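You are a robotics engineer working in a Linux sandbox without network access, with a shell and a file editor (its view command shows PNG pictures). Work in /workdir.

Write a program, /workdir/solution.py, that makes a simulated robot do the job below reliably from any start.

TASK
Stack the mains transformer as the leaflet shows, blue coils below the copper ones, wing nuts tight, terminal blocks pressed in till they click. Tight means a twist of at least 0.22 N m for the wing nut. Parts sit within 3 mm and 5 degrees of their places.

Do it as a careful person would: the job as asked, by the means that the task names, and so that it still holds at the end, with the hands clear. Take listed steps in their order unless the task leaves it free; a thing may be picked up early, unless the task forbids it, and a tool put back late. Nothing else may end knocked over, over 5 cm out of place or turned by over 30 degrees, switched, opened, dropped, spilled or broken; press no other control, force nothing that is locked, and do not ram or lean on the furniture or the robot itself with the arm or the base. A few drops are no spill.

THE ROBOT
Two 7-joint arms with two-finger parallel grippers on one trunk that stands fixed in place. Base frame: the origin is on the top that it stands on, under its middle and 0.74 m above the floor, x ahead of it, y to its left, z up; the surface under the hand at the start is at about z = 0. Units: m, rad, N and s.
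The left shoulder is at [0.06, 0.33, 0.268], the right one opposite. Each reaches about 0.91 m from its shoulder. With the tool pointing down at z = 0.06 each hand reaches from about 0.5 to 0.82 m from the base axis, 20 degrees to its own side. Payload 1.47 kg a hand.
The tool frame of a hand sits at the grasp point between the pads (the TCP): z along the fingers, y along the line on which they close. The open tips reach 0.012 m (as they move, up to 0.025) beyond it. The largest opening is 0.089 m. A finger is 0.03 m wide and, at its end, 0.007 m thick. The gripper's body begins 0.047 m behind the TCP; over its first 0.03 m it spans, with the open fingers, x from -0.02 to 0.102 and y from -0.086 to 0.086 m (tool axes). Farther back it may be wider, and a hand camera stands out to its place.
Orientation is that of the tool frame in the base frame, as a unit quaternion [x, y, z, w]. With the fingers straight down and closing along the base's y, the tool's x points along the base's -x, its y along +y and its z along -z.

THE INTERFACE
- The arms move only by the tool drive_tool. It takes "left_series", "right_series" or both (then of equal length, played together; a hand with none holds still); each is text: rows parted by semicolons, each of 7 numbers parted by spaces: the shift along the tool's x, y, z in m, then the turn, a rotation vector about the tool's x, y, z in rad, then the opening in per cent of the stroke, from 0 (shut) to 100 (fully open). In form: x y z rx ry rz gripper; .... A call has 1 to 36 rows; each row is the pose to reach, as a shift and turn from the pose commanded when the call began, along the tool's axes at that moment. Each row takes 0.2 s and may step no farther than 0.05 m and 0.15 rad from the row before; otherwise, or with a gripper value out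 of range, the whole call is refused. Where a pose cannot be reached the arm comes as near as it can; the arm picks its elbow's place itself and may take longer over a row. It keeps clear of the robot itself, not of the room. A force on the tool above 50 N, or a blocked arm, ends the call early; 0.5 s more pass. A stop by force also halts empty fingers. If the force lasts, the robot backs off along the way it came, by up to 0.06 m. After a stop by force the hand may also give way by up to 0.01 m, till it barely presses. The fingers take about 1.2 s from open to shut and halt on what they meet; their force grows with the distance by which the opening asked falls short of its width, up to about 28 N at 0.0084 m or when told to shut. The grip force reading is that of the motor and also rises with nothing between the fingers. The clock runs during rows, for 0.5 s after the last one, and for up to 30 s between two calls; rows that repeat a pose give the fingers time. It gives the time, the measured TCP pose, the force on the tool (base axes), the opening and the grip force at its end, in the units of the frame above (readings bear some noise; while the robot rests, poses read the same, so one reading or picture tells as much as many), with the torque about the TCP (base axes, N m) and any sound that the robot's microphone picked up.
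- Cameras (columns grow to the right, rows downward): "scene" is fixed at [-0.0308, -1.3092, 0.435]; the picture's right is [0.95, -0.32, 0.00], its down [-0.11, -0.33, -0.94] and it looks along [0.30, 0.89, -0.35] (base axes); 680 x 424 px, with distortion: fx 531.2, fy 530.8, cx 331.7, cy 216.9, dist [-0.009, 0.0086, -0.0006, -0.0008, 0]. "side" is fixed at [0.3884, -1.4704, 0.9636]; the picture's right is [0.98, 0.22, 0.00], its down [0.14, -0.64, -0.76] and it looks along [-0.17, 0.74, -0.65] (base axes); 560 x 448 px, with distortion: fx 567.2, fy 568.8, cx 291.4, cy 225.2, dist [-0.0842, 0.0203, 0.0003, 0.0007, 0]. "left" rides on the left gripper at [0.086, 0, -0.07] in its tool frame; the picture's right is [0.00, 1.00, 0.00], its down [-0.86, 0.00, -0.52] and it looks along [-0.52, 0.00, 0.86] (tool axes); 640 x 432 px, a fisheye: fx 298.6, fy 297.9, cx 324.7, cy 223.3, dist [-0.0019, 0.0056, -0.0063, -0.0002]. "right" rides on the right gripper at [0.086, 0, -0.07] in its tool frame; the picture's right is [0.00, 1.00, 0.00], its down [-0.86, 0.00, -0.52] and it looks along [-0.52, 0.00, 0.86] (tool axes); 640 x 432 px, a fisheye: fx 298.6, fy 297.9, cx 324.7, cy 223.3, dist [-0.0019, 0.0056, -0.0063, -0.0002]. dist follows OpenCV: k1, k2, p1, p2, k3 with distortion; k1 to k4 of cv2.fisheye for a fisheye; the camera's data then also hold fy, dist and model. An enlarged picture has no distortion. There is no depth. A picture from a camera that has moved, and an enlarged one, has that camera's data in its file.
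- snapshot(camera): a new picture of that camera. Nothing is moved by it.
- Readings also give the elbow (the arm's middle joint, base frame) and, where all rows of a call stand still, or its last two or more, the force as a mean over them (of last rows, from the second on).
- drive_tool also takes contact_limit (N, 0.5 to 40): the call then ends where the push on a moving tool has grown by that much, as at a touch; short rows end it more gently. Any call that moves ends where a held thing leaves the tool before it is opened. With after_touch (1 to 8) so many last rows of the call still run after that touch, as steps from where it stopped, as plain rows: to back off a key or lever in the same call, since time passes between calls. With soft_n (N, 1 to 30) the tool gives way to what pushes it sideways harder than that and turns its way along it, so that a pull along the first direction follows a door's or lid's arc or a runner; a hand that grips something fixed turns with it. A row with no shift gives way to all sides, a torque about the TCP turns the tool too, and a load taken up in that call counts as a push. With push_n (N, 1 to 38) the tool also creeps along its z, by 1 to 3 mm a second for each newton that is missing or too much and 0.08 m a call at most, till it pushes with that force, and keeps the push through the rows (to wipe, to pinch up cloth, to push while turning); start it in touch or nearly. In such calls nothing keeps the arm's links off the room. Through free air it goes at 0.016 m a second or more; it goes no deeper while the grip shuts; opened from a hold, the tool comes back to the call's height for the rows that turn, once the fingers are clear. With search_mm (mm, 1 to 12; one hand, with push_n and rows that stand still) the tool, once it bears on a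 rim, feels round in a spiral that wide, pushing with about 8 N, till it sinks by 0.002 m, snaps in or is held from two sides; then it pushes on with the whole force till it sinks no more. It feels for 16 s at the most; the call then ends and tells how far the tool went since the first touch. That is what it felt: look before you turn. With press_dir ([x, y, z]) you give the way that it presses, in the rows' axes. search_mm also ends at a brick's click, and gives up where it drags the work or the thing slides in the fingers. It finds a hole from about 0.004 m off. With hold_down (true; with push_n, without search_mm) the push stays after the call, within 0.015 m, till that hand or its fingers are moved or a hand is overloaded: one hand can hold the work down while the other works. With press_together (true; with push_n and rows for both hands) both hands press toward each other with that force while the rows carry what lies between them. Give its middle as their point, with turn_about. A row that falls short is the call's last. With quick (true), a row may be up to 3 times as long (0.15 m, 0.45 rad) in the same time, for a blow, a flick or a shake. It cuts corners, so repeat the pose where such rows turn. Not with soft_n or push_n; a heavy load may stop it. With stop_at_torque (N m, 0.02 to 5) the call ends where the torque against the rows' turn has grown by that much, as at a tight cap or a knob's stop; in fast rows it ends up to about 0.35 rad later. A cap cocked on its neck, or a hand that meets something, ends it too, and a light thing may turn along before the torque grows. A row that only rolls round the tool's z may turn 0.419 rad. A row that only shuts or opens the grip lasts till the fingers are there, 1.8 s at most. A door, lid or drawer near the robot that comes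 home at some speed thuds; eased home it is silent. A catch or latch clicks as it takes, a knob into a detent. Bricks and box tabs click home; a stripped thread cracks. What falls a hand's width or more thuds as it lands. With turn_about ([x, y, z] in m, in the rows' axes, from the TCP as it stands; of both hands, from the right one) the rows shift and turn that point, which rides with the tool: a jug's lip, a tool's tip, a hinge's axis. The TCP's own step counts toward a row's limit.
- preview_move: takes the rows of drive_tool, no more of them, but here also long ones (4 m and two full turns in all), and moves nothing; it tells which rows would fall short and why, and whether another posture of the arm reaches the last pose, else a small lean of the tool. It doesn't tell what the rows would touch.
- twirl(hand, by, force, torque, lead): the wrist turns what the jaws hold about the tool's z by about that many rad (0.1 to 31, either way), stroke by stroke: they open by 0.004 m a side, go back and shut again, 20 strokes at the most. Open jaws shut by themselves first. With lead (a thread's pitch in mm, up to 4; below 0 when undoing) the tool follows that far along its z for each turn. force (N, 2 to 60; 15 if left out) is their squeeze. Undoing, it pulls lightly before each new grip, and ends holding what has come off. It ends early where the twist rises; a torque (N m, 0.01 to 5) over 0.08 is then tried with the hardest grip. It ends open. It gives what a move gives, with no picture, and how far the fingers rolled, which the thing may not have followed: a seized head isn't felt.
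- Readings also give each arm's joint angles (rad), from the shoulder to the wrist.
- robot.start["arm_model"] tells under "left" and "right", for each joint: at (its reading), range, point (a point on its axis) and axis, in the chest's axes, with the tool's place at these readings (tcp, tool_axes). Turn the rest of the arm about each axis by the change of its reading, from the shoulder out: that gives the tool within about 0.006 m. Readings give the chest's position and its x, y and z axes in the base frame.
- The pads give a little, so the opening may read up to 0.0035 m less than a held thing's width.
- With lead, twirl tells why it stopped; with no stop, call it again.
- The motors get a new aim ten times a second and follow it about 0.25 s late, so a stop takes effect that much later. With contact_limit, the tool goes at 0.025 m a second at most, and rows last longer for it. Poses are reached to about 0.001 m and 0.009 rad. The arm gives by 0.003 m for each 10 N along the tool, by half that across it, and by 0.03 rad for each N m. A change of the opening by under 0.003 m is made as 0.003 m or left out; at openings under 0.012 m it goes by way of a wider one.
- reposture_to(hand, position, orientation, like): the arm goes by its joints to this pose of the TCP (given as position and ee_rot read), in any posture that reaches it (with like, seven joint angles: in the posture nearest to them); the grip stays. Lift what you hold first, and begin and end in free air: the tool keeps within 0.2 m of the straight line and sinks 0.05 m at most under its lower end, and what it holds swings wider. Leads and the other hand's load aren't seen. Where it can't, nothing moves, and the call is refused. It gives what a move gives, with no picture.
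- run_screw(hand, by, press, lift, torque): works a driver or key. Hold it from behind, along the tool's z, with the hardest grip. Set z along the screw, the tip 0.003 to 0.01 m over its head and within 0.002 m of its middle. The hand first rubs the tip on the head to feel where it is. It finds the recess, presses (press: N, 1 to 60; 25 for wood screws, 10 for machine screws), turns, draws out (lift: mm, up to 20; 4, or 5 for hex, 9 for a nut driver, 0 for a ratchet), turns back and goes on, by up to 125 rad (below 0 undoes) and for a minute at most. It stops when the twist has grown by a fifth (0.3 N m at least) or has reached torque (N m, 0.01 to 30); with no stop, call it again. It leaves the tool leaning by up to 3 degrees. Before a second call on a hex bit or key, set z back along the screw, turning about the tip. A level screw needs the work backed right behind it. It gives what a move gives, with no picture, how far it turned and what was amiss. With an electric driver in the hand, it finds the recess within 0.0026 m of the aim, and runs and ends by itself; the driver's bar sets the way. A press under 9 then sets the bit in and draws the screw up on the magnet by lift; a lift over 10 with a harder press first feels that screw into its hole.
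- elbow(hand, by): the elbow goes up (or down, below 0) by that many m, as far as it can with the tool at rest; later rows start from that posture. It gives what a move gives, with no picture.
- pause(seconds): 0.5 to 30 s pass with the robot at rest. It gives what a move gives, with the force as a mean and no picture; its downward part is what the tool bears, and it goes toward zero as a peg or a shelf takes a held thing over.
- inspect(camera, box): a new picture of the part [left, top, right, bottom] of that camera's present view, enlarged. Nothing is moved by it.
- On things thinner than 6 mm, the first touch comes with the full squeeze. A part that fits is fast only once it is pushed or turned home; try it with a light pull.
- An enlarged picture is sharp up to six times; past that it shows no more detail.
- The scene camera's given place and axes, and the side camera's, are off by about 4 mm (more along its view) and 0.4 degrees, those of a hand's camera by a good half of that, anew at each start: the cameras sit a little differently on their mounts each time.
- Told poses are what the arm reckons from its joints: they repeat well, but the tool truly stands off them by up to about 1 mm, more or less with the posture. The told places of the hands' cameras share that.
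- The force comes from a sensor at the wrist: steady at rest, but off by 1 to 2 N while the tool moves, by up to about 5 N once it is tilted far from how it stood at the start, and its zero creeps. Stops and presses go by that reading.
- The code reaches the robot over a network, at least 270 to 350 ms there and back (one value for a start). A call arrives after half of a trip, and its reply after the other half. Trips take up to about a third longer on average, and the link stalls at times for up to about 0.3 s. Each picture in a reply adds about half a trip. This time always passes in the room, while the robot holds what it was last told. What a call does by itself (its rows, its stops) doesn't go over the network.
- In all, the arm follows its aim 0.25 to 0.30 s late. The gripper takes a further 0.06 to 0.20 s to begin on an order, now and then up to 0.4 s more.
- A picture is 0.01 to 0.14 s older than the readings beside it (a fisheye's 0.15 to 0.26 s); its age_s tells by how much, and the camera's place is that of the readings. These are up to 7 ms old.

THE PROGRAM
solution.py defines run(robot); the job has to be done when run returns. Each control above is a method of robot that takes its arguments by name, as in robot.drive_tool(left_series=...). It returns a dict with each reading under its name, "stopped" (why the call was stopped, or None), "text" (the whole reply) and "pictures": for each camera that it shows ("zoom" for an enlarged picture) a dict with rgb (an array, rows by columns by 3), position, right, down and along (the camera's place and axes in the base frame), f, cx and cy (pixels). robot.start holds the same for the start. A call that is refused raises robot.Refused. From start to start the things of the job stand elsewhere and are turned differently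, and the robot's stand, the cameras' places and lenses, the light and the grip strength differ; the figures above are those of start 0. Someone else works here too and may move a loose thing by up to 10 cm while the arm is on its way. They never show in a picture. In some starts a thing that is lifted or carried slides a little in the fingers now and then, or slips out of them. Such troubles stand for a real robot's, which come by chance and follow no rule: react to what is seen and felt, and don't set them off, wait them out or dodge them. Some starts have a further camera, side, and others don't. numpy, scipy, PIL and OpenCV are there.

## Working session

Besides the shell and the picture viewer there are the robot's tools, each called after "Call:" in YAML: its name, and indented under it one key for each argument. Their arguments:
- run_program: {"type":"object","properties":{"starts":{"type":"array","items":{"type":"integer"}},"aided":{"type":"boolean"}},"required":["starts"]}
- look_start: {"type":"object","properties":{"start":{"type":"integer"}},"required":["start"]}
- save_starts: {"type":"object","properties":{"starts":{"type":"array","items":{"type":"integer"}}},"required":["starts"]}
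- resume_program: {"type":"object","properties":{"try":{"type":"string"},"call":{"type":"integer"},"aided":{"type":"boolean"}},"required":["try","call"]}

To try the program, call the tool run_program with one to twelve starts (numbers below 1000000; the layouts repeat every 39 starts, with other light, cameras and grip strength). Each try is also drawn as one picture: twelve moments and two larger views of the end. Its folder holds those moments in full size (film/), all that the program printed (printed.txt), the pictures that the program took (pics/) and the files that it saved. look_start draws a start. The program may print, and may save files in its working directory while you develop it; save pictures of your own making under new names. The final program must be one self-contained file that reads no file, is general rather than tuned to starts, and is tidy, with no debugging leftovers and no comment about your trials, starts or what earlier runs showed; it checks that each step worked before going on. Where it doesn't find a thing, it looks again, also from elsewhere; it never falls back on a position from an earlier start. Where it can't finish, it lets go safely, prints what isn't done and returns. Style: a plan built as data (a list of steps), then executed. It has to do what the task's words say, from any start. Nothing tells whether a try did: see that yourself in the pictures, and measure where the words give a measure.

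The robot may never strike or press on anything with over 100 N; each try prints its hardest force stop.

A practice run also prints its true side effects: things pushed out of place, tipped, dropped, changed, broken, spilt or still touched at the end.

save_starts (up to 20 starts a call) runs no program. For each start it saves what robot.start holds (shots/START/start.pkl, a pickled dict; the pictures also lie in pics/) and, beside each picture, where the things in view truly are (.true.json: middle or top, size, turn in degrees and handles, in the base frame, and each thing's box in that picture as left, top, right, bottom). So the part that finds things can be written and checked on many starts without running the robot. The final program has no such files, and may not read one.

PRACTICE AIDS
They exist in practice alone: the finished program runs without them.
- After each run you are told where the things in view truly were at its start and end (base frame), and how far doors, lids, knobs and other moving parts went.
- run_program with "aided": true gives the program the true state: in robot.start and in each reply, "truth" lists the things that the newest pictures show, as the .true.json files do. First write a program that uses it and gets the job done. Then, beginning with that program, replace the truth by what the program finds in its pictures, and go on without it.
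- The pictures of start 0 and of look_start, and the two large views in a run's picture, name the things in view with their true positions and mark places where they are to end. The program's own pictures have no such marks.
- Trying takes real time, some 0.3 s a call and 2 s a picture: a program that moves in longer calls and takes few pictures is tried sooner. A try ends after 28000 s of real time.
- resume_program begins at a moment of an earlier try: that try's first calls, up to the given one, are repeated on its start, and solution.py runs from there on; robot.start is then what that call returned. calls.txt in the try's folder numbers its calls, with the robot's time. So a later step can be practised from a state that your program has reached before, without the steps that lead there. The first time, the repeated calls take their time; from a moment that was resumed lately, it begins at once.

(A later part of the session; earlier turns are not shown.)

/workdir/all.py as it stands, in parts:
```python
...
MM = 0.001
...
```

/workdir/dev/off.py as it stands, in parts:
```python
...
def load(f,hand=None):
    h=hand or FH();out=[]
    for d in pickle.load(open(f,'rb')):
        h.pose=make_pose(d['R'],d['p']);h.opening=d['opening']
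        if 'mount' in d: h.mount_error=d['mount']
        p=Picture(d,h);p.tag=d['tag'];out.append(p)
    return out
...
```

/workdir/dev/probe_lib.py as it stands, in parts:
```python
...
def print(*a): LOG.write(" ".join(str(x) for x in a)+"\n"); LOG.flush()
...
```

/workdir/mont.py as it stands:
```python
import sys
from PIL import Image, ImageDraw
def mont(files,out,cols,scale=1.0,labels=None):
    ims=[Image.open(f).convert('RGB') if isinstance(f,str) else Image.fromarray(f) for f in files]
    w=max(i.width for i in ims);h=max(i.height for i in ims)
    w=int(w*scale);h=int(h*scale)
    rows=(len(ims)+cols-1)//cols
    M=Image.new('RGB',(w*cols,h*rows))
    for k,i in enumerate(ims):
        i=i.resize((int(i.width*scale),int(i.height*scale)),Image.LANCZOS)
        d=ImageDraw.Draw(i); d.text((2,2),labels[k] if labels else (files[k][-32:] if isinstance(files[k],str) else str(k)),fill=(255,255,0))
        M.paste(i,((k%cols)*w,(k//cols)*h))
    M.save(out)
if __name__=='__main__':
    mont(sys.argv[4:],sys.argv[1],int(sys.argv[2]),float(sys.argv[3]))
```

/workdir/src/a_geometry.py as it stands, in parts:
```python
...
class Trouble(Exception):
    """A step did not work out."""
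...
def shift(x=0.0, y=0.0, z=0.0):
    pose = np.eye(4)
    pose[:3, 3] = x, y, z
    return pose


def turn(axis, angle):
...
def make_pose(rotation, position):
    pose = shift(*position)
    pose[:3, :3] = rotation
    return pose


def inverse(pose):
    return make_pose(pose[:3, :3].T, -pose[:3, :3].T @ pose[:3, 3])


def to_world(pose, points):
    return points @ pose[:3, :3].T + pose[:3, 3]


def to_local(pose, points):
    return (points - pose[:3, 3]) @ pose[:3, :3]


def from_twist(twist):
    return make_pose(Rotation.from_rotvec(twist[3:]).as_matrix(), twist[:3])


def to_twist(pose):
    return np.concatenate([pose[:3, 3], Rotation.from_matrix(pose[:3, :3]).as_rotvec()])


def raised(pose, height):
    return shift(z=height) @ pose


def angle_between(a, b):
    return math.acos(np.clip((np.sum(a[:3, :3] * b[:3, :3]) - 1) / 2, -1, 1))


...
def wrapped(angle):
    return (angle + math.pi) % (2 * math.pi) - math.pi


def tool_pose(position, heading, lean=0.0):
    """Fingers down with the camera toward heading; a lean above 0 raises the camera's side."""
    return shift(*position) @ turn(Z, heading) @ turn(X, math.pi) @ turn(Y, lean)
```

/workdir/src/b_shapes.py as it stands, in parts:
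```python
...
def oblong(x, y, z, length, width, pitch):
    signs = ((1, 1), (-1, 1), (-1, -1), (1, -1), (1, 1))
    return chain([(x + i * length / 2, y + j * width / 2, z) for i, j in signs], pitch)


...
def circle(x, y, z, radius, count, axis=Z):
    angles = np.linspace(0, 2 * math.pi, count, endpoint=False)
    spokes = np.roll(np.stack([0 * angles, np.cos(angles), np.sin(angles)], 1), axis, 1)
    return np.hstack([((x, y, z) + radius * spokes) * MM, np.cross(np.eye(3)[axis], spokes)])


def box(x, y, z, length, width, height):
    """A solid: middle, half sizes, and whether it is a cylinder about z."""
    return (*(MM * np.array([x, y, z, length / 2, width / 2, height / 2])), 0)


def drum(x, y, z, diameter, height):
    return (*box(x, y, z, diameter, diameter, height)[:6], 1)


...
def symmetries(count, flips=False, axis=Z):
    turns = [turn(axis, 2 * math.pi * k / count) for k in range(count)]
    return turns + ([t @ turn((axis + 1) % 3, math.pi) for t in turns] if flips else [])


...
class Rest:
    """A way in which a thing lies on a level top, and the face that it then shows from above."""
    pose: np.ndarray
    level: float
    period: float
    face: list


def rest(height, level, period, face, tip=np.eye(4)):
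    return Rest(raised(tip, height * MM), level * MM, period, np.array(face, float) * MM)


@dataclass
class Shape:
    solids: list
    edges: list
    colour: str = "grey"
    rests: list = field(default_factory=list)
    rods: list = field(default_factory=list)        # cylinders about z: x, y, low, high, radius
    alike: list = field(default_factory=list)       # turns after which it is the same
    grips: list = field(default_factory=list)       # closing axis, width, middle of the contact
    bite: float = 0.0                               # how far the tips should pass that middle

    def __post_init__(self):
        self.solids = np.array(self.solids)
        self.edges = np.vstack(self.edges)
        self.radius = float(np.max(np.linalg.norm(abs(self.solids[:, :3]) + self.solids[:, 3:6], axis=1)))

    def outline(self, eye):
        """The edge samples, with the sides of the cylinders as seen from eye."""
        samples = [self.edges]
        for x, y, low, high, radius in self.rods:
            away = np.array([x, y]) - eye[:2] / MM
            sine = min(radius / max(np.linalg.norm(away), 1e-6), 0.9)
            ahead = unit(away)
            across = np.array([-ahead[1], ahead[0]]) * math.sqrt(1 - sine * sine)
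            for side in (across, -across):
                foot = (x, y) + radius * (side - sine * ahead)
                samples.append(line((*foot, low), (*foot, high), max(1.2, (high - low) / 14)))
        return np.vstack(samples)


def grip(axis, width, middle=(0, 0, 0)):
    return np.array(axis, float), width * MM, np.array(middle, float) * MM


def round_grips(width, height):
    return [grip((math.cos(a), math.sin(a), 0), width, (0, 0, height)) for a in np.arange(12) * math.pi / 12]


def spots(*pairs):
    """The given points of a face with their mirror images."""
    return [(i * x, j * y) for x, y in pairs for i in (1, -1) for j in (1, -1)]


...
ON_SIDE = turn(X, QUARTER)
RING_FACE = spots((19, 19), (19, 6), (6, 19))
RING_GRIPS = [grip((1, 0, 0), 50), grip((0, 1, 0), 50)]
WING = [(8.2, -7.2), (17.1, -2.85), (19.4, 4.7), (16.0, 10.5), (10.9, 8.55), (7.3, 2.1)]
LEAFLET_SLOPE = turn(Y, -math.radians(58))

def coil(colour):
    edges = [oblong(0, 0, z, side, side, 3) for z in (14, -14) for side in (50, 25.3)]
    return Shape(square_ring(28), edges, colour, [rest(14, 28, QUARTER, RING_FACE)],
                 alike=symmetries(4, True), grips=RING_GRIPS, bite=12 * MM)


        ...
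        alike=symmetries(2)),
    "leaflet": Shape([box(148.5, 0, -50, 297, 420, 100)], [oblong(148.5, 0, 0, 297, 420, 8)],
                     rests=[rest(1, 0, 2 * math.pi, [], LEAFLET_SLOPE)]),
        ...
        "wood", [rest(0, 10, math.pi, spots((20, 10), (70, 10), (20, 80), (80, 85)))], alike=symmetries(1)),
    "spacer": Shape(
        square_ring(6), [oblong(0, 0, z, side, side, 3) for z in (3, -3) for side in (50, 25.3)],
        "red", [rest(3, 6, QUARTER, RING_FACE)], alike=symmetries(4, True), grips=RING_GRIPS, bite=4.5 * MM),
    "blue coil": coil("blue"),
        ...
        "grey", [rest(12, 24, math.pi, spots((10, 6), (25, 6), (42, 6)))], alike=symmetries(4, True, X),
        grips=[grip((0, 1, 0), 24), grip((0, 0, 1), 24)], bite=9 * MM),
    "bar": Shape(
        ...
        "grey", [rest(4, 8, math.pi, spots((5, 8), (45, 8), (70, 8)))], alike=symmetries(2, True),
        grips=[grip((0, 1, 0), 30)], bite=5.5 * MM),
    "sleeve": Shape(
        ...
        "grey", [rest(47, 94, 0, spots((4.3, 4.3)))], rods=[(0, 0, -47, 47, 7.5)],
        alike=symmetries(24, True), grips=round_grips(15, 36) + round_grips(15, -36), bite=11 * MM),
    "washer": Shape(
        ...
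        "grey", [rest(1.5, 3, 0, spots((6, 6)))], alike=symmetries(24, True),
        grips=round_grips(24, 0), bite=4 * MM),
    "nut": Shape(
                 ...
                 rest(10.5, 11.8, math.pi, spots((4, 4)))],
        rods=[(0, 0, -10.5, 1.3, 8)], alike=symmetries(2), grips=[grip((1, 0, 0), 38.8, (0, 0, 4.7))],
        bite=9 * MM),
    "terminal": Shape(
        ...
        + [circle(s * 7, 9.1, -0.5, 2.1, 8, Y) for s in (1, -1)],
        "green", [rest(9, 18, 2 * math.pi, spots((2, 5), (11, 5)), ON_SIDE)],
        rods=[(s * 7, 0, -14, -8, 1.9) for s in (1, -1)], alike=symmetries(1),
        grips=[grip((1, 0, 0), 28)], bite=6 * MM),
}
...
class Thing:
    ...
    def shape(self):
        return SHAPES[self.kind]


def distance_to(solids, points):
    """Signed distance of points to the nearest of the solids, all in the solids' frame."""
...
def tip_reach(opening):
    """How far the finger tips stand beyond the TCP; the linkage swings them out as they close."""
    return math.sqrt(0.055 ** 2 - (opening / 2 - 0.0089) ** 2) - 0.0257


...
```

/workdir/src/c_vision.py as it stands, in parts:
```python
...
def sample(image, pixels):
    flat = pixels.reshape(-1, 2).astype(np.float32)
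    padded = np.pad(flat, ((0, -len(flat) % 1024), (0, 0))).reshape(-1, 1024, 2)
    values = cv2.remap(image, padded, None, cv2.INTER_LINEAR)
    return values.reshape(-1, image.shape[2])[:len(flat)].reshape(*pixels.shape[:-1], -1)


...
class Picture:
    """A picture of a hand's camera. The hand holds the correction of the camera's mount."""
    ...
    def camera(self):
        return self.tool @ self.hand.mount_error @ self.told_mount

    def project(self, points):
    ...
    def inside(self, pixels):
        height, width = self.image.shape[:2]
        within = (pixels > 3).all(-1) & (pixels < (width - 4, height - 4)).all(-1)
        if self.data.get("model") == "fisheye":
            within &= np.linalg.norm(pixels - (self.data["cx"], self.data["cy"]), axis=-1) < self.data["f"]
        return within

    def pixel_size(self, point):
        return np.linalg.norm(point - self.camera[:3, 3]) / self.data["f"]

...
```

View /workdir/start0/pics/000_scene.png

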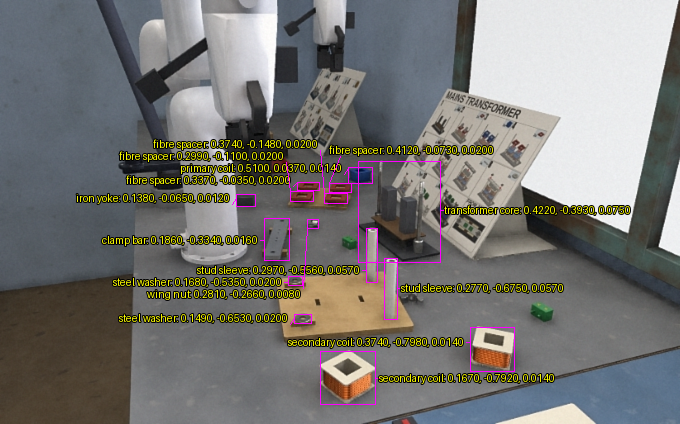

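```bash
cd /workdir && ls pics runs && python3 -c "
import pickle,json
s=pickle.load(open('shots/3/start.pkl','rb'))
print(s.keys())
import pprint
pprint.pprint(s['arm_model'],width=200,compact=True)
print({k:(v.keys()) for k,v in s['pictures'].items()})
"; cat dev/t2.py
```

```text
pics:
m1.png
m2.png

runs:
002_start0
003_start3
004_start0
005_start1
006_start1
007_start0
007_start13
007_start3
007_start4
007_start6
007_start7
007_start8
007_start9
dict_keys(['stopped', 'text', 'clock', 'left_position', 'left_ee_rot', 'left_ft_force', 'left_wrist_torque', 'left_opening', 'left_gripper_force', 'left_joint angles', 'left_elbow', 'right_position', 'right_ee_rot', 'right_ft_force', 'right_wrist_torque', 'right_opening', 'right_gripper_force', 'right_joint angles', 'right_elbow', 'chest position', 'chest axes', 'pictures', 'arm_model'])
{'left': {'at': [0.57264, -0.07767, 0.37717, 1.72089, 0.0288, 1.49295, -2.1951],
          'axis': [[0.0, 0.0, -1.0], [0.5419, 0.8405, 0.0], [0.0653, -0.0421, -0.997], [0.8124, 0.5824, 0.0286], [-0.5827, 0.809, 0.0777], [0.8114, 0.5845, -0.0002], [0.0001, 0.0002, 1.0]],
          'point': [[0.06, 0.33, 0.0], [0.06, 0.33, 0.0], [0.0409, 0.3423, 0.2922], [0.0713, 0.2997, 0.2959], [0.2726, 0.0165, 0.3466], [0.2726, 0.0165, 0.3466], [0.317, -0.0452, 0.2496]],
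          'range': [[-3.05433, 3.05433], [-2.02458, 2.05949], [-3.05433, 3.05433], [-0.05236, 3.15905], [-3.05433, 3.05433], [-1.65806, 3.10669], [-3.05433, 3.05433]],
          'slides': [False, False, False, False, False, False, False],
          'tcp': [0.317, -0.0453, 0.0998],
          'tool_axes': [[-1.0, 0.0001, 0.0001], [0.0001, 1.0, -0.0002], [-0.0001, -0.0002, -1.0]]},
 'right': {'at': [-1.3837, -0.25587, -0.14032, 1.89072, -0.03543, 1.5043, 1.62438],
           'axis': [[0.0, 0.0, 1.0], [0.9825, 0.1861, 0.0], [-0.0471, 0.2486, 0.9675], [0.9981, 0.0513, 0.0354], [0.0536, -0.9963, -0.0665], [0.9986, 0.0537, 0.0], [0.0, 0.0001, -1.0]],
           'point': [[0.06, -0.33, 0.0], [0.06, -0.33, 0.0], [0.0462, -0.2572, 0.2835], [0.0483, -0.3079, 0.2967], [0.0642, -0.6545, 0.3511], [0.0642, -0.6545, 0.3511], [0.0683, -0.7304, 0.2541]],
           'range': [[-3.05433, 3.05433], [-2.02458, 2.05949], [-3.05433, 3.05433], [-0.05236, 3.15905], [-3.05433, 3.05433], [-1.65806, 3.10669], [-3.05433, 3.05433]],
           'slides': [False, False, False, False, False, False, False],
           'tcp': [0.0683, -0.7304, 0.1043],
           'tool_axes': [[-1.0, -0.0001, 0.0], [-0.0001, 1.0, 0.0001], [0.0, 0.0001, -1.0]]}}
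{'scene': dict_keys(['position', 'right', 'down', 'along', 'f', 'cx', 'cy', 'fy', 'dist', 'model', 'age_s', 'rgb']), 'right': dict_keys(['position', 'right', 'down', 'along', 'f', 'cx', 'cy', 'fy', 'dist', 'model', 'age_s', 'rgb']), 'left': dict_keys(['position', 'right', 'down', 'along', 'f', 'cx', 'cy', 'fy', 'dist', 'model', 'age_s', 'rgb']), 'side': dict_keys(['position', 'right', 'down', 'along', 'f', 'cx', 'cy', 'fy', 'dist', 'model', 'age_s', 'rgb'])}
from off import *
import cProfile,pstats
ims=[]
for s in (3,8,0,6):
    pics=[p for h in('right','left') for p in load(f'runs/007_start{s}/{h}.pkl') if p.tag=='survey']
    truth=pickle.load(open(f'runs/007_start{s}/truth.pkl','rb'));cy=truth[0]['centre'][1]
    sh=SHAPES['leaflet'];T=shift(.54,cy,0)@sh.rests[0].pose
    near=[p for p in pics if abs(p.camera[1,3]-cy)<.45]
    t=time.time()
    T=sweep(sh,T,near,[],(.06,.25,0,0,0,.14),.006)
    T=refine(sh,T,near,[],np.array([.01,.01,.001,.001,.2,.1]),reach=.01)
    print(s,desc(T),'slope',math.degrees(math.asin(T[2,0])),support(sh,T,near,[]),T[1,3]-cy,time.time()-t)
    st=pickle.load(open(f'shots/{s}/start.pkl','rb'));h=FH();h.pose=shift(0,0,9);h.opening=.08
    sc=Picture(st['pictures']['scene'],h)
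    ims.append(draw(sc,[Thing('leaflet',T)]))
mont(ims,'pics/m1.png',2,.9)
p=pics[2];sh=SHAPES['yoke']
pr=cProfile.Profile();pr.enable()
for kind in('yoke','nut','terminal','bar'):
  sh=SHAPES[kind]
  for T in detect(kind,sh.rests[0],0,p,np.array([0,-.5,.68,-.1]),[],5): refine(sh,T,[p],[],reach=3*MM)
pr.disable();pstats.Stats(pr).sort_stats('tottime').print_stats(6)
```

```bash
cd /workdir && cat > dev/t3.py <<'EOF'
from off import *
import json
ims=[]
for s in range(20):
    st=pickle.load(open(f'shots/{s}/start.pkl','rb'))
    tj=json.load(open(glob.glob(f'shots/{s}/pics/*scene.true.json')[0]))
    th=tj if isinstance(tj,list) else tj['things']
    c=[t for t in th if 'core' in t['name']]
    P=np.array([t['centre'] for t in th])
    print(s,st['chest position'],st['arm_model']['right']['point'][0],st['left_position'],st['right_position'],c[0]['centre'][:2] if c else None,(P[:,1]-c[0]['centre'][1]).min().round(2),(P[:,1]-c[0]['centre'][1]).max().round(2),P[:,0].min(),P[:,0].max())
    if 'side' in st['pictures']: ims.append(st['pictures']['side']['rgb'])
print(len(ims))
mont(ims[:6],'pics/m1.png',3,1)
print(st['pictures']['right']['position'],st['pictures']['right']['along'])
EOF
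python3 dev/t3.py
```

```text
0 [0.0001, -0.0001, 0.2679] [0.06, -0.33, 0.0] [0.3871, -0.0615, 0.3244] [0.0681, -0.7305, 0.2846] [0.422, -0.393] -0.4 0.43 0.083 0.51
1 [-0.0001, -0.0, 0.2678] [0.06, -0.33, 0.0] [0.4635, -0.0045, 0.3108] [0.0682, -0.7305, 0.3441] [0.382, -0.173] -0.39 0.42 0.147 0.561
2 [-0.0002, 0.0001, 0.268] [0.06, -0.33, 0.0] [0.4621, 0.0197, 0.3417] [0.4043, -0.4212, 0.2978] [0.335, -0.024] -0.45 0.38 0.183 0.57
3 [0.0, -0.0001, 0.268] [0.06, -0.33, 0.0] [0.3169, -0.045, 0.3678] [0.0688, -0.7303, 0.3723] [0.333, -0.433] -0.47 0.39 0.033 0.439
4 [-0.0, -0.0001, 0.2681] [0.06, -0.33, 0.0] [0.4974, -0.0225, 0.2633] [0.5493, -0.3296, 0.263] [0.328, -0.074] -0.34 0.37 0.079 0.482
5 [-0.0002, -0.0, 0.2681] [0.06, -0.33, 0.0] [0.3908, -0.0216, 0.3639] [0.1867, -0.71, 0.3274] [0.329, -0.191] -0.37 0.48 0.214 0.451
6 [0.0001, -0.0001, 0.268] [0.06, -0.33, 0.0] [0.389, -0.043, 0.2931] [0.0684, -0.7303, 0.3401] [0.37, -0.293] -0.38 0.46 0.129 0.496
7 [-0.0002, -0.0, 0.2678] [0.06, -0.33, 0.0] [0.4616, 0.029, 0.329] [0.4662, -0.4715, 0.2734] [0.388, -0.074] -0.39 0.45 0.164 0.448
8 [0.0001, -0.0, 0.2679] [0.06, -0.33, 0.0] [0.4163, 0.2022, 0.317] [0.4229, -0.1876, 0.3096] [0.405, 0.098] -0.46 0.35 0.095 0.461
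9 [0.0, 0.0002, 0.2681] [0.06, -0.33, 0.0] [0.4624, -0.0111, 0.362] [0.0682, -0.7306, 0.3526] [0.374, -0.289] -0.41 0.44 0.118 0.456
10 [0.0, 0.0002, 0.2681] [0.06, -0.33, 0.0] [0.3841, -0.0771, 0.3031] [0.1862, -0.7103, 0.3099] [0.36, -0.135] -0.43 0.43 0.104 0.471
11 [0.0001, -0.0001, 0.268] [0.06, -0.33, 0.0] [0.4629, -0.0039, 0.3013] [0.3846, -0.4591, 0.2819] [0.319, -0.038] -0.41 0.4 0.082 0.459
12 [-0.0, -0.0002, 0.2681] [0.06, -0.33, 0.0] [0.3869, -0.0606, 0.3282] [0.3247, -0.425, 0.3595] [0.377, -0.283] -0.33 0.35 0.098 0.516
13 [-0.0001, -0.0001, 0.2679] [0.06, -0.33, 0.0] [0.5014, 0.0088, 0.3432] [0.4229, -0.4558, 0.3058] [0.37, -0.083] -0.34 0.31 0.142 0.451
14 [-0.0001, -0.0001, 0.2681] [0.06, -0.33, 0.0] [0.387, -0.0586, 0.3022] [0.3586, -0.5566, 0.3338] [0.33, -0.188] -0.37 0.4 0.114 0.592
15 [0.0001, -0.0002, 0.2682] [0.06, -0.33, 0.0] [0.5028, 0.0253, 0.3252] [0.3432, -0.3112, 0.342] [0.335, -0.077] -0.39 0.42 0.159 0.476
16 [-0.0001, 0.0001, 0.2679] [0.06, -0.33, 0.0] [0.3727, 0.1195, 0.3496] [0.3655, -0.1406, 0.3392] [0.317, 0.047] -0.44 0.38 0.038 0.53
17 [0.0001, 0.0, 0.2678] [0.06, -0.33, 0.0] [0.4627, -0.0052, 0.2638] [0.3692, -0.2791, 0.3398] [0.313, -0.021] -0.4 0.47 0.097 0.419
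18 [-0.0, 0.0002, 0.2681] [0.06, -0.33, 0.0] [0.3864, -0.0626, 0.3381] [0.3378, -0.5216, 0.3728] [0.323, -0.128] -0.42 0.41 0.196 0.594
19 [-0.0, -0.0, 0.2681] [0.06, -0.33, 0.0] [0.3869, -0.0615, 0.2958] [0.3545, -0.4421, 0.3227] [0.368, -0.141] -0.45 0.42 0.06 0.501
20
[ 0.27 -0.44  0.39] [ 0.52  0.   -0.86]
```

View /workdir/pics/m1.png

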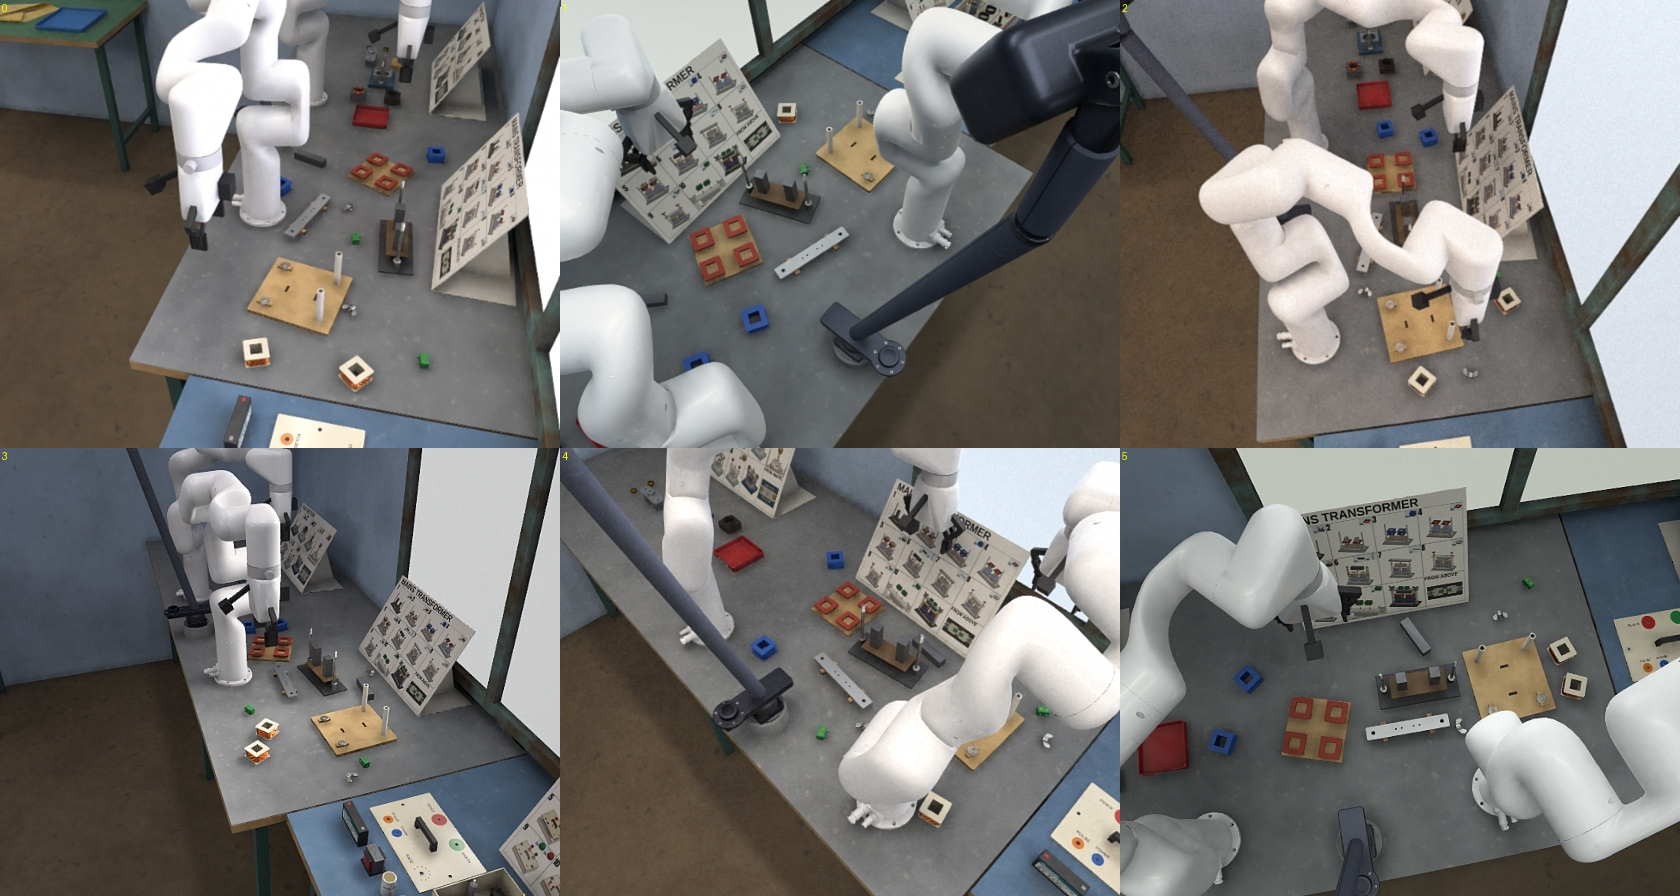

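```bash
cd /workdir && cat > dev/rect.py <<'EOF'
from off import *
def rect(pic,frame,half,res=0.25e-3,grid=.01,gam=.8):
    n=int(half/res);u=np.arange(-n,n+1)*res
    P=to_world(frame,np.dstack([*np.meshgrid(u,-u),np.zeros((len(u),len(u)))]))
    im=sample(pic.image,pic.project(P));im=(255*(np.clip(im,0,255)/255)**gam).astype(np.uint8).copy()
    if grid:
      for k in np.arange(-int(half/grid),int(half/grid)+1):
        for j in np.arange(-int(half/grid),int(half/grid)+1):
            cv2.circle(im,(int(n+k*grid/res),int(n+j*grid/res)),2 if k%5==0 and j%5==0 else 1,(0,255,255),-1)
    return im
EOF
cat > dev/t4.py <<'EOF'
from rect import *
ims=[]
for s in (8,13):
    pics=[p for h in('right','left') for p in load(f'runs/007_start{s}/{h}.pkl') if p.tag.startswith('survey')]
    truth=pickle.load(open(f'runs/007_start{s}/truth.pkl','rb'))
    sp=[t for t in truth if 'spacer' in t['name']];c=np.mean([t['centre'] for t in sp],0);print(sp[0])
    bar=[t for t in truth if 'bar' in t['name']][0]
    for c,t,z in((c,sp[0],.006),(bar['centre'],bar,.012)):
        p=min(pics,key=lambda p:np.linalg.norm(p.camera[:2,3]-c[:2])-(0.1 if p.tag=='surveyz' and p.inside(p.project(np.array(c))) else 0))
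        yaw=math.radians(t.get('turn',t.get('yaw',0)) if not isinstance(t.get('turn'),list) else t['turn'][-1])
        ims.append(rect(p,shift(c[0],c[1],z)@turn(Z,yaw),.11,.3e-3))
mont(ims,'pics/m1.png',4,.6)
print([p.tag for p in load('runs/005_start1/right.pkl')])
EOF
python3 dev/t4.py
```

```text
{'name': 'fibre spacer', 'centre': [0.196, 0.367, 0.02], 'size': [0.05, 0.05, 0.006], 'yaw': -97.0, 'tilt': 0, 'foot_top_z': [0.017, 0.023]}
{'name': 'fibre spacer', 'centre': [0.268, 0.207, 0.02], 'size': [0.05, 0.05, 0.006], 'yaw': -98.0, 'tilt': 0, 'foot_top_z': [0.017, 0.023]}
['core', 'core', 'core', 'core', 'core', 'core', 'core', 'core', 'core', 'core', 'clamp bar', 'clamp bar', 'fibre spacer', 'fibre spacer', 'secondary coil', 'secondary coil', 'steel washer', 'steel washer', 'stud sleeve', 'stud sleeve', 'wing nut', 'wing nut', 'iron yoke', 'iron yoke']
```

View /workdir/pics/m1.png

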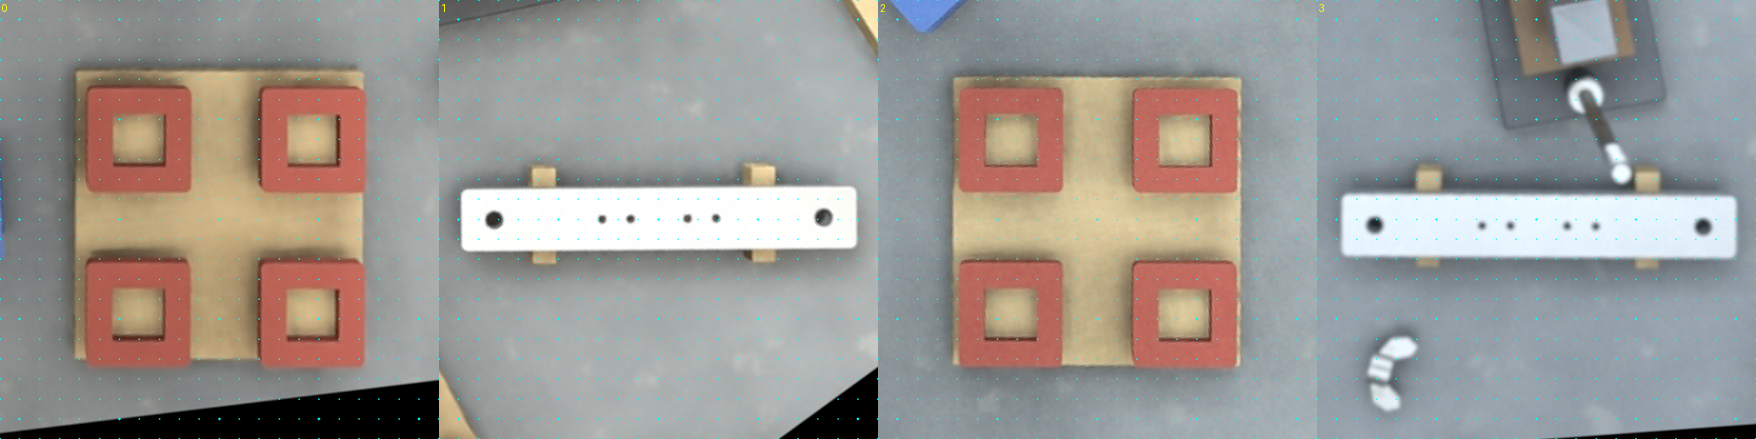

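```bash
cd /workdir && python3 - <<'EOF'
import re
s=open('src/b_shapes.py').read()
s=s.replace('''    pose: np.ndarray
    level: float
    period: float
    face: list


def rest(height, level, period, face, tip=np.eye(4)):
    return Rest(raised(tip, height * MM), level * MM, period, np.array(face, float) * MM)
''','''    pose: np.ndarray
    level: float
    period: float
    face: list
    stands: bool


def rest(height, level, period, face, tip=np.eye(4), stands=True):
    return Rest(raised(tip, height * MM), level * MM, period, np.array(face, float) * MM, stands)
''')
s=s.replace('''    solids: list
    edges: list
''','''    solids: list
    edges: list = field(default_factory=list)
''')
s=s.replace('''    grips: list = field(default_factory=list)       # closing axis, width, middle of the contact
    bite: float = 0.0                               # how far the tips should pass that middle
''','''    grips: list = field(default_factory=list)       # closing axis, width, points for the pads to cover
    dip: float = 0.0                                # how far the tips may reach below its underside
    holder: str = ""                                # what it lies on when it is laid out
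''')
s=s.replace("self.edges = np.vstack(self.edges)","self.edges = np.vstack([np.zeros((0, 6)), *self.edges])")
s=s.replace('''def grip(axis, width, middle=(0, 0, 0)):
    return np.array(axis, float), width * MM, np.array(middle, float) * MM


def round_grips(width, height):
    return [grip((math.cos(a), math.sin(a), 0), width, (0, 0, height)) for a in np.arange(12) * math.pi / 12]
''','''def grip(axis, width, spread, height=0.0):
    """A pair of faces to pinch; the pads should cover the box of half sizes spread at that height."""
    patch = np.array(list(itertools.product(np.linspace(-1, 1, 5), repeat=3))) * spread + (0, 0, height)
    return np.array(axis, float), width * MM, np.unique(patch, axis=0) * MM


def round_grips(width, length, height):
    return [grip((math.cos(a), math.sin(a), 0), width, (0, 0, length / 2), height)
            for a in np.arange(12) * math.pi / 12]


def square_grips(height):
    return [grip((1, 0, 0), 50, (0, 12, height / 2)), grip((0, 1, 0), 50, (12, 0, height / 2))]
''')
s=s.replace("RING_GRIPS = [grip((1, 0, 0), 50), grip((0, 1, 0), 50)]\n","")
s=s.replace("radians(58)","radians(62)")
s=s.replace("alike=symmetries(4, True), grips=RING_GRIPS, bite=12 * MM)","alike=symmetries(4, True), grips=square_grips(20))")
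s=s.replace("alike=symmetries(4, True), grips=RING_GRIPS, bite=4.5 * MM)","alike=symmetries(4, True), grips=square_grips(6),\n        dip=1.5 * MM, holder=\"pedestal\")")
s=s.replace("grips=[grip((0, 1, 0), 24), grip((0, 0, 1), 24)], bite=9 * MM)","grips=[grip((0, 1, 0), 24, (12, 0, 7)), grip((0, 0, 1), 24, (12, 7, 0))])")
s=s.replace("grips=[grip((0, 1, 0), 30)], bite=5.5 * MM)","grips=[grip((0, 1, 0), 30, (12, 0, 4))], dip=2 * MM, holder=\"blocks\")")
s=s.replace("grips=round_grips(15, 36) + round_grips(15, -36), bite=11 * MM)","grips=round_grips(15, 14, 39) + round_grips(15, 14, -39))")
s=s.replace("grips=round_grips(24, 0), bite=4 * MM)","grips=round_grips(24, 3, 0), dip=1.5 * MM)")
s=s.replace("""grips=[grip((1, 0, 0), 38.8, (0, 0, 4.7))],
        bite=9 * MM)""","""grips=[grip((1, 0, 0), 38.8, (0, 1.6, 4), 3.5)],
        dip=2.5 * MM)""")
s=s.replace("[rest(9, 18, 2 * math.pi, spots((2, 5), (11, 5)), ON_SIDE)],","[rest(9, 18, 2 * math.pi, spots((2, 5), (11, 5)), ON_SIDE),\n                  rest(8, 16, 2 * math.pi, spots((2, 6), (12, 6)), stands=False)],")
s=s.replace("grips=[grip((1, 0, 0), 28)], bite=6 * MM),","grips=[grip((1, 0, 0), 28, (0, 7, 4), 1.5), grip((0, 1, 0), 18, (12, 0, 4), 1.5)]),")
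s=s.replace('''"leaflet": Shape([box(148.5, 0, -50, 297, 420, 100)], [oblong(148.5, 0, 0, 297, 420, 8)],''','''"leaflet": Shape([box(152, 0, -50, 304, 420, 100)], [oblong(152, 0, 0, 304, 420, 8)],''')
s=s.replace('''    "spacer": Shape(''','''    "pedestal": Shape([box(0, 0, 4, 70, 70, 8), box(0, 0, 8.5, 38, 38, 17)]),
    "blocks": Shape([box(s * 55, 0, 6, 12, 48, 12) for s in (1, -1)]),
    "robot": Shape([drum(60, s * 330, 150, 130, 300) for s in (1, -1)]
                   + [box(0, 0, 50, 170, 90, 100), drum(0, 0, 400, 60, 800)]),
    "parked arm": Shape([drum(0, 0, 400, 230, 520)]),
    "room": Shape([box(300, 0, -50, 3000, 3000, 100), box(1300, 0, 500, 1000, 3000, 1000)]
                  + [box(x, s * 1080, z / 2, length, 1000, z) for s in (1, -1)
                     for x, length, z in ((300, 1000, 70), (720, 400, 280))]),
    "spacer": Shape(''')
open('src/b_shapes.py','w').write(s)
EOF
cat > src/d_arm.py <<'EOF'
# ---------------------------------------------------------------- arms and hands

STROKE = 0.0887
ROW_SHIFT, ROW_TURN, ROWS_A_CALL = 0.045, 0.135, 36
JOINT_MARGIN = 0.08
FAR = 30 * MM


def polar(poses, base):
    """Radius and bearing from an arm's base, height, bearing less heading, and lean."""
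    x, y = poses[..., 0, 3] - base[0], poses[..., 1, 3] - base[1]
    bearing = np.arctan2(y, x)
    heading = np.arctan2(poses[..., 0, 1], -poses[..., 1, 1])
    return np.stack([np.hypot(x, y), bearing, poses[..., 2, 3], wrapped(bearing - heading), lean_of(poses)], -1)


def lean_of(poses):
    return np.arctan2(poses[..., 2, 0], -poses[..., 2, 2])


def from_polar(place, base):
    radius, bearing, height, twist, lean = place
    position = (base[0] + radius * math.cos(bearing), base[1] + radius * math.sin(bearing), height)
    return tool_pose(position, bearing - twist, lean)


class Arm:
    """The joints of one arm, to judge beforehand which poses it reaches in comfort."""

    def __init__(self, model, chest):
        axes, points = np.array(model["axis"]) @ chest[:3, :3].T, to_world(chest, np.array(model["point"]))
        self.at, self.base, self.hand_side = np.array(model["at"]), points[0], round(axes[0, 2])
        self.low, self.high = (np.array(model["range"]) + (JOINT_MARGIN, -JOINT_MARGIN)).T
        self.tool = chest @ make_pose(np.transpose(model["tool_axes"]), model["tcp"])
        self.axes, self.points = np.c_[axes, np.zeros(7)], np.c_[points, np.ones(7)]
        self.screws = np.zeros((7, 4, 4))
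        self.screws[:, :3, :3] = np.cross(np.eye(3), axes[:, None])
        self.screws[:, :3, 3] = np.cross(points, axes)

    def forward(self, joints):
        """Tool poses, and each joint's axis and a point on it."""
        frames, axes, points = np.tile(np.eye(4), (len(joints), 1, 1)), [], []
        for k, screw in enumerate(self.screws):
            axes.append(frames[:, :3] @ self.axes[k])
            points.append(frames[:, :3] @ self.points[k])
            angle = (joints[:, k] - self.at[k])[:, None, None]
            frames = frames @ (np.eye(4) + np.sin(angle) * screw + (1 - np.cos(angle)) * (screw @ screw))
        return frames @ self.tool, np.stack(axes, 1), np.stack(points, 1)

    def solve(self, poses):
        """Joint angles for the poses, and a cost that grows near the limits (inf: out of reach)."""
        place = polar(poses @ shift(z=-0.25), self.base)
        joints = np.tile([0.0, 0.2, 0.0, 2.0, 0.0, 1.0, 0.0], (len(poses), 1))
        joints[:, 0], joints[:, 6] = self.hand_side * place[:, 1], self.hand_side * place[:, 3]
        freedom = np.array([1, 1, 0.25, 1, 1, 1, 1])
        for _ in range(24):
            tools, axes, points = self.forward(joints)
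            turns = Rotation.from_matrix(poses[:, :3, :3] @ tools[:, :3, :3].swapaxes(1, 2)).as_rotvec()
            miss = np.c_[poses[:, :3, 3] - tools[:, :3, 3], 0.3 * turns]
            rates = np.dstack([np.cross(axes, tools[:, None, :3, 3] - points), 0.3 * axes]) * freedom[:, None]
            step = (rates @ np.linalg.solve(rates.swapaxes(1, 2) @ rates + 2e-4 * np.eye(6), miss[..., None]))[..., 0]
            step /= np.maximum(1, abs(step).max(1, keepdims=True) / 0.35)
            joints = np.clip(joints + step * freedom, self.low, self.high)
        room = np.minimum(joints - self.low, self.high - joints).min(1)
        stretch = np.linalg.norm(points[:, 5] - self.base, axis=1)
        cost = (np.clip(1 - room / 0.3, 0, 1) + np.clip((stretch - 0.6) / 0.04, 0, 2)
                + 0.3 * abs(joints[:, 2]) + 0.2 * joints[:, 4] ** 2 + 0.03 * joints[:, 6] ** 2)
        return joints, np.where((np.linalg.norm(miss, axis=1) < 1.5 * MM) & (stretch < 0.643), cost, np.inf)

    def link_balls(self, joints):
        """Balls (x, y, z, radius) round the wrist and forearm."""
        points = self.forward(joints)[2]
        shares = np.array([0.0, 0.25, 0.5])[:, None]
        middles = points[:, None, 5] * (1 - shares) + points[:, None, 3] * shares
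        return np.dstack([middles, np.full(middles.shape[:2], 0.065)])


def hand_balls(opening):
    """Balls (x, y, z, radius) that fill fingers, body and camera, in the tool frame."""
    y, tip = opening / 2 / MM, tip_reach(opening) / MM
    half = [(x, y + 3.5, tip - back, 3.5) for x in (-12, -6, 0, 6, 12) for back in (3.5, 10, 17)]
    half += [(x, y + 3.5, tip - back, 3.5) for x in (-12, 12) for back in (26, 35, 44)]
    half += [(x, y + 7, tip - back, 7) for x in (-4, 4) for back in (25, 36, 47)]
    half += [(x, y + out, tip - back, 13) for x in (-3, 3) for out, back in ((12, 57), (24, 69), (36, 83))]
    half += [(0, 11, -65, 20), (0, 32, -65, 20), (0, 26, -95, 28), (0, 15, -140, 40),
             (-42, 10, -105, 16), (-42, 10, -122, 16)]
    middle = [(93, 0, -83, 25), (50, 0, -122, 12), (64, 0, -112, 12), (78, 0, -103, 12),
              (0, 0, -190, 52), (0, 0, -240, 55)]
    return np.vstack([half, np.multiply(half, (1, -1, 1, 1)), middle]) * MM


def load_balls(shape):
    """Balls that fill a carried part, in its own frame."""
    half = (abs(shape.solids[:, :3]) + shape.solids[:, 3:6]).max(0)
    radius = max(half.min(), 7 * MM)
    ticks = [np.linspace(-1, 1, math.ceil(h / radius)) * max(h - radius, 0) for h in half]
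    return np.array([(*middle, 1.3 * radius) for middle in itertools.product(*ticks)])


def moved_balls(poses, balls):
    middles = balls[..., :3] @ poses[..., :3, :3].swapaxes(-1, -2) + poses[..., None, :3, 3]
    return np.concatenate([middles, np.broadcast_to(balls[..., 3:], (*middles.shape[:-1], 1))], -1)


def clearance(balls, things, above=-np.inf, below=np.inf):
    """The least distance, up to FAR, of each set of balls from the solids whose tops lie in a range."""
    gaps = np.full(balls.shape[:-1], FAR)
    for thing in things:
        solids = thing.shape.solids
        tops = to_world(thing.pose, solids[:, :3])[:, 2] + solids[:, 3:6] @ abs(thing.pose[2, :3])
        solids = solids[(tops > above) & (tops <= below)]
        if len(solids):
            local = to_local(thing.pose, balls[..., :3])
            reach = balls[..., 3:] + FAR
            near = ((local > (solids[:, :3] - solids[:, 3:6]).min(0) - reach)
                    & (local < (solids[:, :3] + solids[:, 3:6]).max(0) + reach)).all(-1)
            gaps[near] = np.minimum(gaps[near], distance_to(solids, local[near]) - balls[near][:, 3])
    return gaps.min(-1)


def between(start, end, shift_step=ROW_SHIFT, turn_step=ROW_TURN):
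    """Evenly spaced poses after start up to end."""
    twist = to_twist(inverse(start) @ end)
    count = max(1, math.ceil(np.linalg.norm(twist[:3]) / shift_step - 1e-6),
                math.ceil(np.linalg.norm(twist[3:]) / turn_step - 1e-6))
    return [start @ from_twist(twist * k / count) for k in range(1, count + 1)]


class Hand:
    """One arm with its gripper and camera."""

    def __init__(self, robot, name):
        self.robot, self.name = robot, name
        start = robot.start
        self.arm = Arm(start["arm_model"][name], make_pose(np.transpose(start["chest axes"]), start["chest position"]))
        self.mount_error, self.calibrated = np.eye(4), False
        self.load, self.in_hand, self.heard = None, None, ""
        self.read(start)
        self.asked = self.opening
        self.lens = Picture(start["pictures"][name], self)

    def read(self, reply):
        self.pose = make_pose(Rotation.from_quat(reply[self.name + "_ee_rot"]).as_matrix(),
                              reply[self.name + "_position"])
        self.opening = reply[self.name + "_opening"]
        self.joints = np.array(reply[self.name + "_joint angles"])
        self.force = np.array(reply[self.name + "_ft_force"])
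        self.torque = np.array(reply[self.name + "_wrist_torque"])
        self.heard += " ".join(str(value) for key, value in reply.items() if "sound" in key)
        if self.load:
            self.load.pose = self.pose @ self.in_hand

    def series(self, poses):
        share = float(np.clip(100 * self.asked / STROKE, 0, 100))
        rows = (" ".join(f"{value:.5f}" for value in (*to_twist(inverse(self.pose) @ pose), share)) for pose in poses)
        return {self.name + "_series": ";".join(rows)}

    def drive(self, poses, **options):
        """Plays the poses as rows, and tells why the robot stopped early, if it did."""
        poses = list(poses)
        while poses:
            reply = self.robot.drive_tool(**self.series(poses[:ROWS_A_CALL]), **options)
            self.read(reply)
            if reply["stopped"]:
                return reply["stopped"]
            if any("out of reach" in key for key in reply):
                raise Trouble(f"the {self.name} arm fell short")
            poses = poses[ROWS_A_CALL:]
            poses = between(self.pose, poses[0]) + poses[1:] if poses else []
        return None

    def follow(self, poses):
        """Moves through free air along the poses."""
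        rows = [row for a, b in zip([self.pose, *poses], poses) for row in between(a, b)]
        stopped = self.drive(rows + rows[-1:])
        if stopped:
            raise Trouble(f"the {self.name} hand was stopped: {stopped}")

    def settle(self, pose, within=0.3 * MM):
        for _ in range(3):
            if np.linalg.norm(pose[:3, 3] - self.pose[:3, 3]) + 0.08 * angle_between(pose, self.pose) < within:
                return
            self.follow([pose])

    def would_reach(self, poses):
        poses = poses[::-1][::1 + len(poses) // ROWS_A_CALL][::-1]
        return "fall short" not in self.robot.preview_move(**self.series(poses))["text"]

    def set_fingers(self, opening):
        self.asked = min(opening, STROKE)
        self.drive([self.pose] * 2)

    def snapshot(self):
        return Picture(self.robot.snapshot(camera=self.name)["pictures"][self.name], self)

    def zoom(self, point, size):
        """An enlarged picture that spans size at the point."""
        point = to_world(self.lens.tool @ inverse(self.pose), point)
        height, width = self.lens.image.shape[:2]
        half = int(np.clip(size / 2 / self.lens.pixel_size(point), 45, 170))
        column, row = np.clip(self.lens.project(point), half, (width - half, height - half)).astype(int).tolist()
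        box_asked = [column - half, row - half, column + half, row + half]
        return Picture(self.robot.inspect(camera=self.name, box=box_asked)["pictures"]["zoom"], self)

    def balls(self):
        """Balls round the hand and what it carries, in the tool frame."""
        own = hand_balls(max(self.opening, self.asked))
        return np.vstack([own, moved_balls(self.in_hand, load_balls(self.load.shape))]) if self.load else own


EOF
cat > dev/t5.py <<'EOF'
from off import *
st=pickle.load(open('shots/3/start.pkl','rb'))
class R: start=st
for name in('right','left'):
    h=Hand(R,name)
    D=[d for s in (0,3,4,6,7,8,9,13) for d in pickle.load(open(f'runs/007_start{s}/{name}.pkl','rb'))]
    if name=='right': D+=pickle.load(open('runs/005_start1/right.pkl','rb'))
    P=np.array([make_pose(d['R'],d['p']) for d in D]);Q=np.array([d['q'] for d in D])
    F=h.arm.forward(Q)[0];print(name,len(P),'fk err',np.abs(F-P).max(0)[:3].max(0)*1e3)
    t=time.time();q,c=h.arm.solve(P);print(time.time()-t,np.isinf(c).sum(),np.abs(q-Q).max(0),c.max())
for lean in(-30,0,30,60):
  for rel in (0,90,175):
    P=np.array([from_polar((r,0.3,0.04,math.radians(rel),math.radians(lean)),h.arm.base) for r in np.arange(.1,.95,.05)])
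    q,c=h.arm.solve(P);print(lean,rel,c.round(1))
P=np.tile(P,(100,1,1));t=time.time();h.arm.solve(P);print(len(P),time.time()-t)
EOF
python3 dev/t5.py
```

```text
right 96 fk err [2.81 2.73 2.93 1.09]
0.02430438995361328 2 [2.44 2.14 2.77 0.1  1.06 0.6  0.99] inf
left 32 fk err [2.58 2.56 2.22 0.63]
0.012162208557128906 0 [0.9  0.18 0.51 0.01 0.52 0.07 0.53] 0.019396322156639004
-30 0 [1.  0.4 0.  0.  0.  0.  0.  0.  0.  0.2 inf inf inf inf inf inf inf]
-30 90 [inf inf 0.9 0.4 0.1 0.1 0.1 0.1 0.1 0.1 0.1 0.1 1.  inf inf inf inf]
-30 175 [inf inf inf inf inf inf inf inf 1.3 0.9 0.6 0.7 0.9 1.1 1.6 inf inf]
0 0 [inf inf inf 0.8 0.2 0.  0.  0.  0.  0.  0.  0.  0.6 inf inf inf inf]
0 90 [inf inf inf 0.9 0.3 0.1 0.1 0.1 0.1 0.1 0.1 0.1 0.7 inf inf inf inf]
0 175 [inf inf inf inf inf inf inf inf inf inf inf inf inf inf inf inf inf]
30 0 [inf inf inf inf inf 0.9 0.3 0.  0.  0.  0.  0.  0.  0.  0.3 inf inf]
30 90 [inf inf 1.1 0.6 0.3 0.3 0.3 0.3 0.3 0.2 0.2 0.2 1.1 inf inf inf inf]
30 175 [inf inf inf inf inf inf inf inf inf inf inf inf inf inf inf inf inf]
60 0 [inf inf inf inf inf inf 0.9 0.4 0.  0.  0.  0.  0.  0.  0.  0.6 inf]
60 90 [inf inf 1.4 1.2 1.  0.8 0.5 0.4 0.4 0.4 0.4 0.9 inf inf inf inf inf]
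60 175 [inf inf inf inf inf inf inf inf inf inf inf inf inf inf inf inf inf]
1700 0.22543954849243164
```

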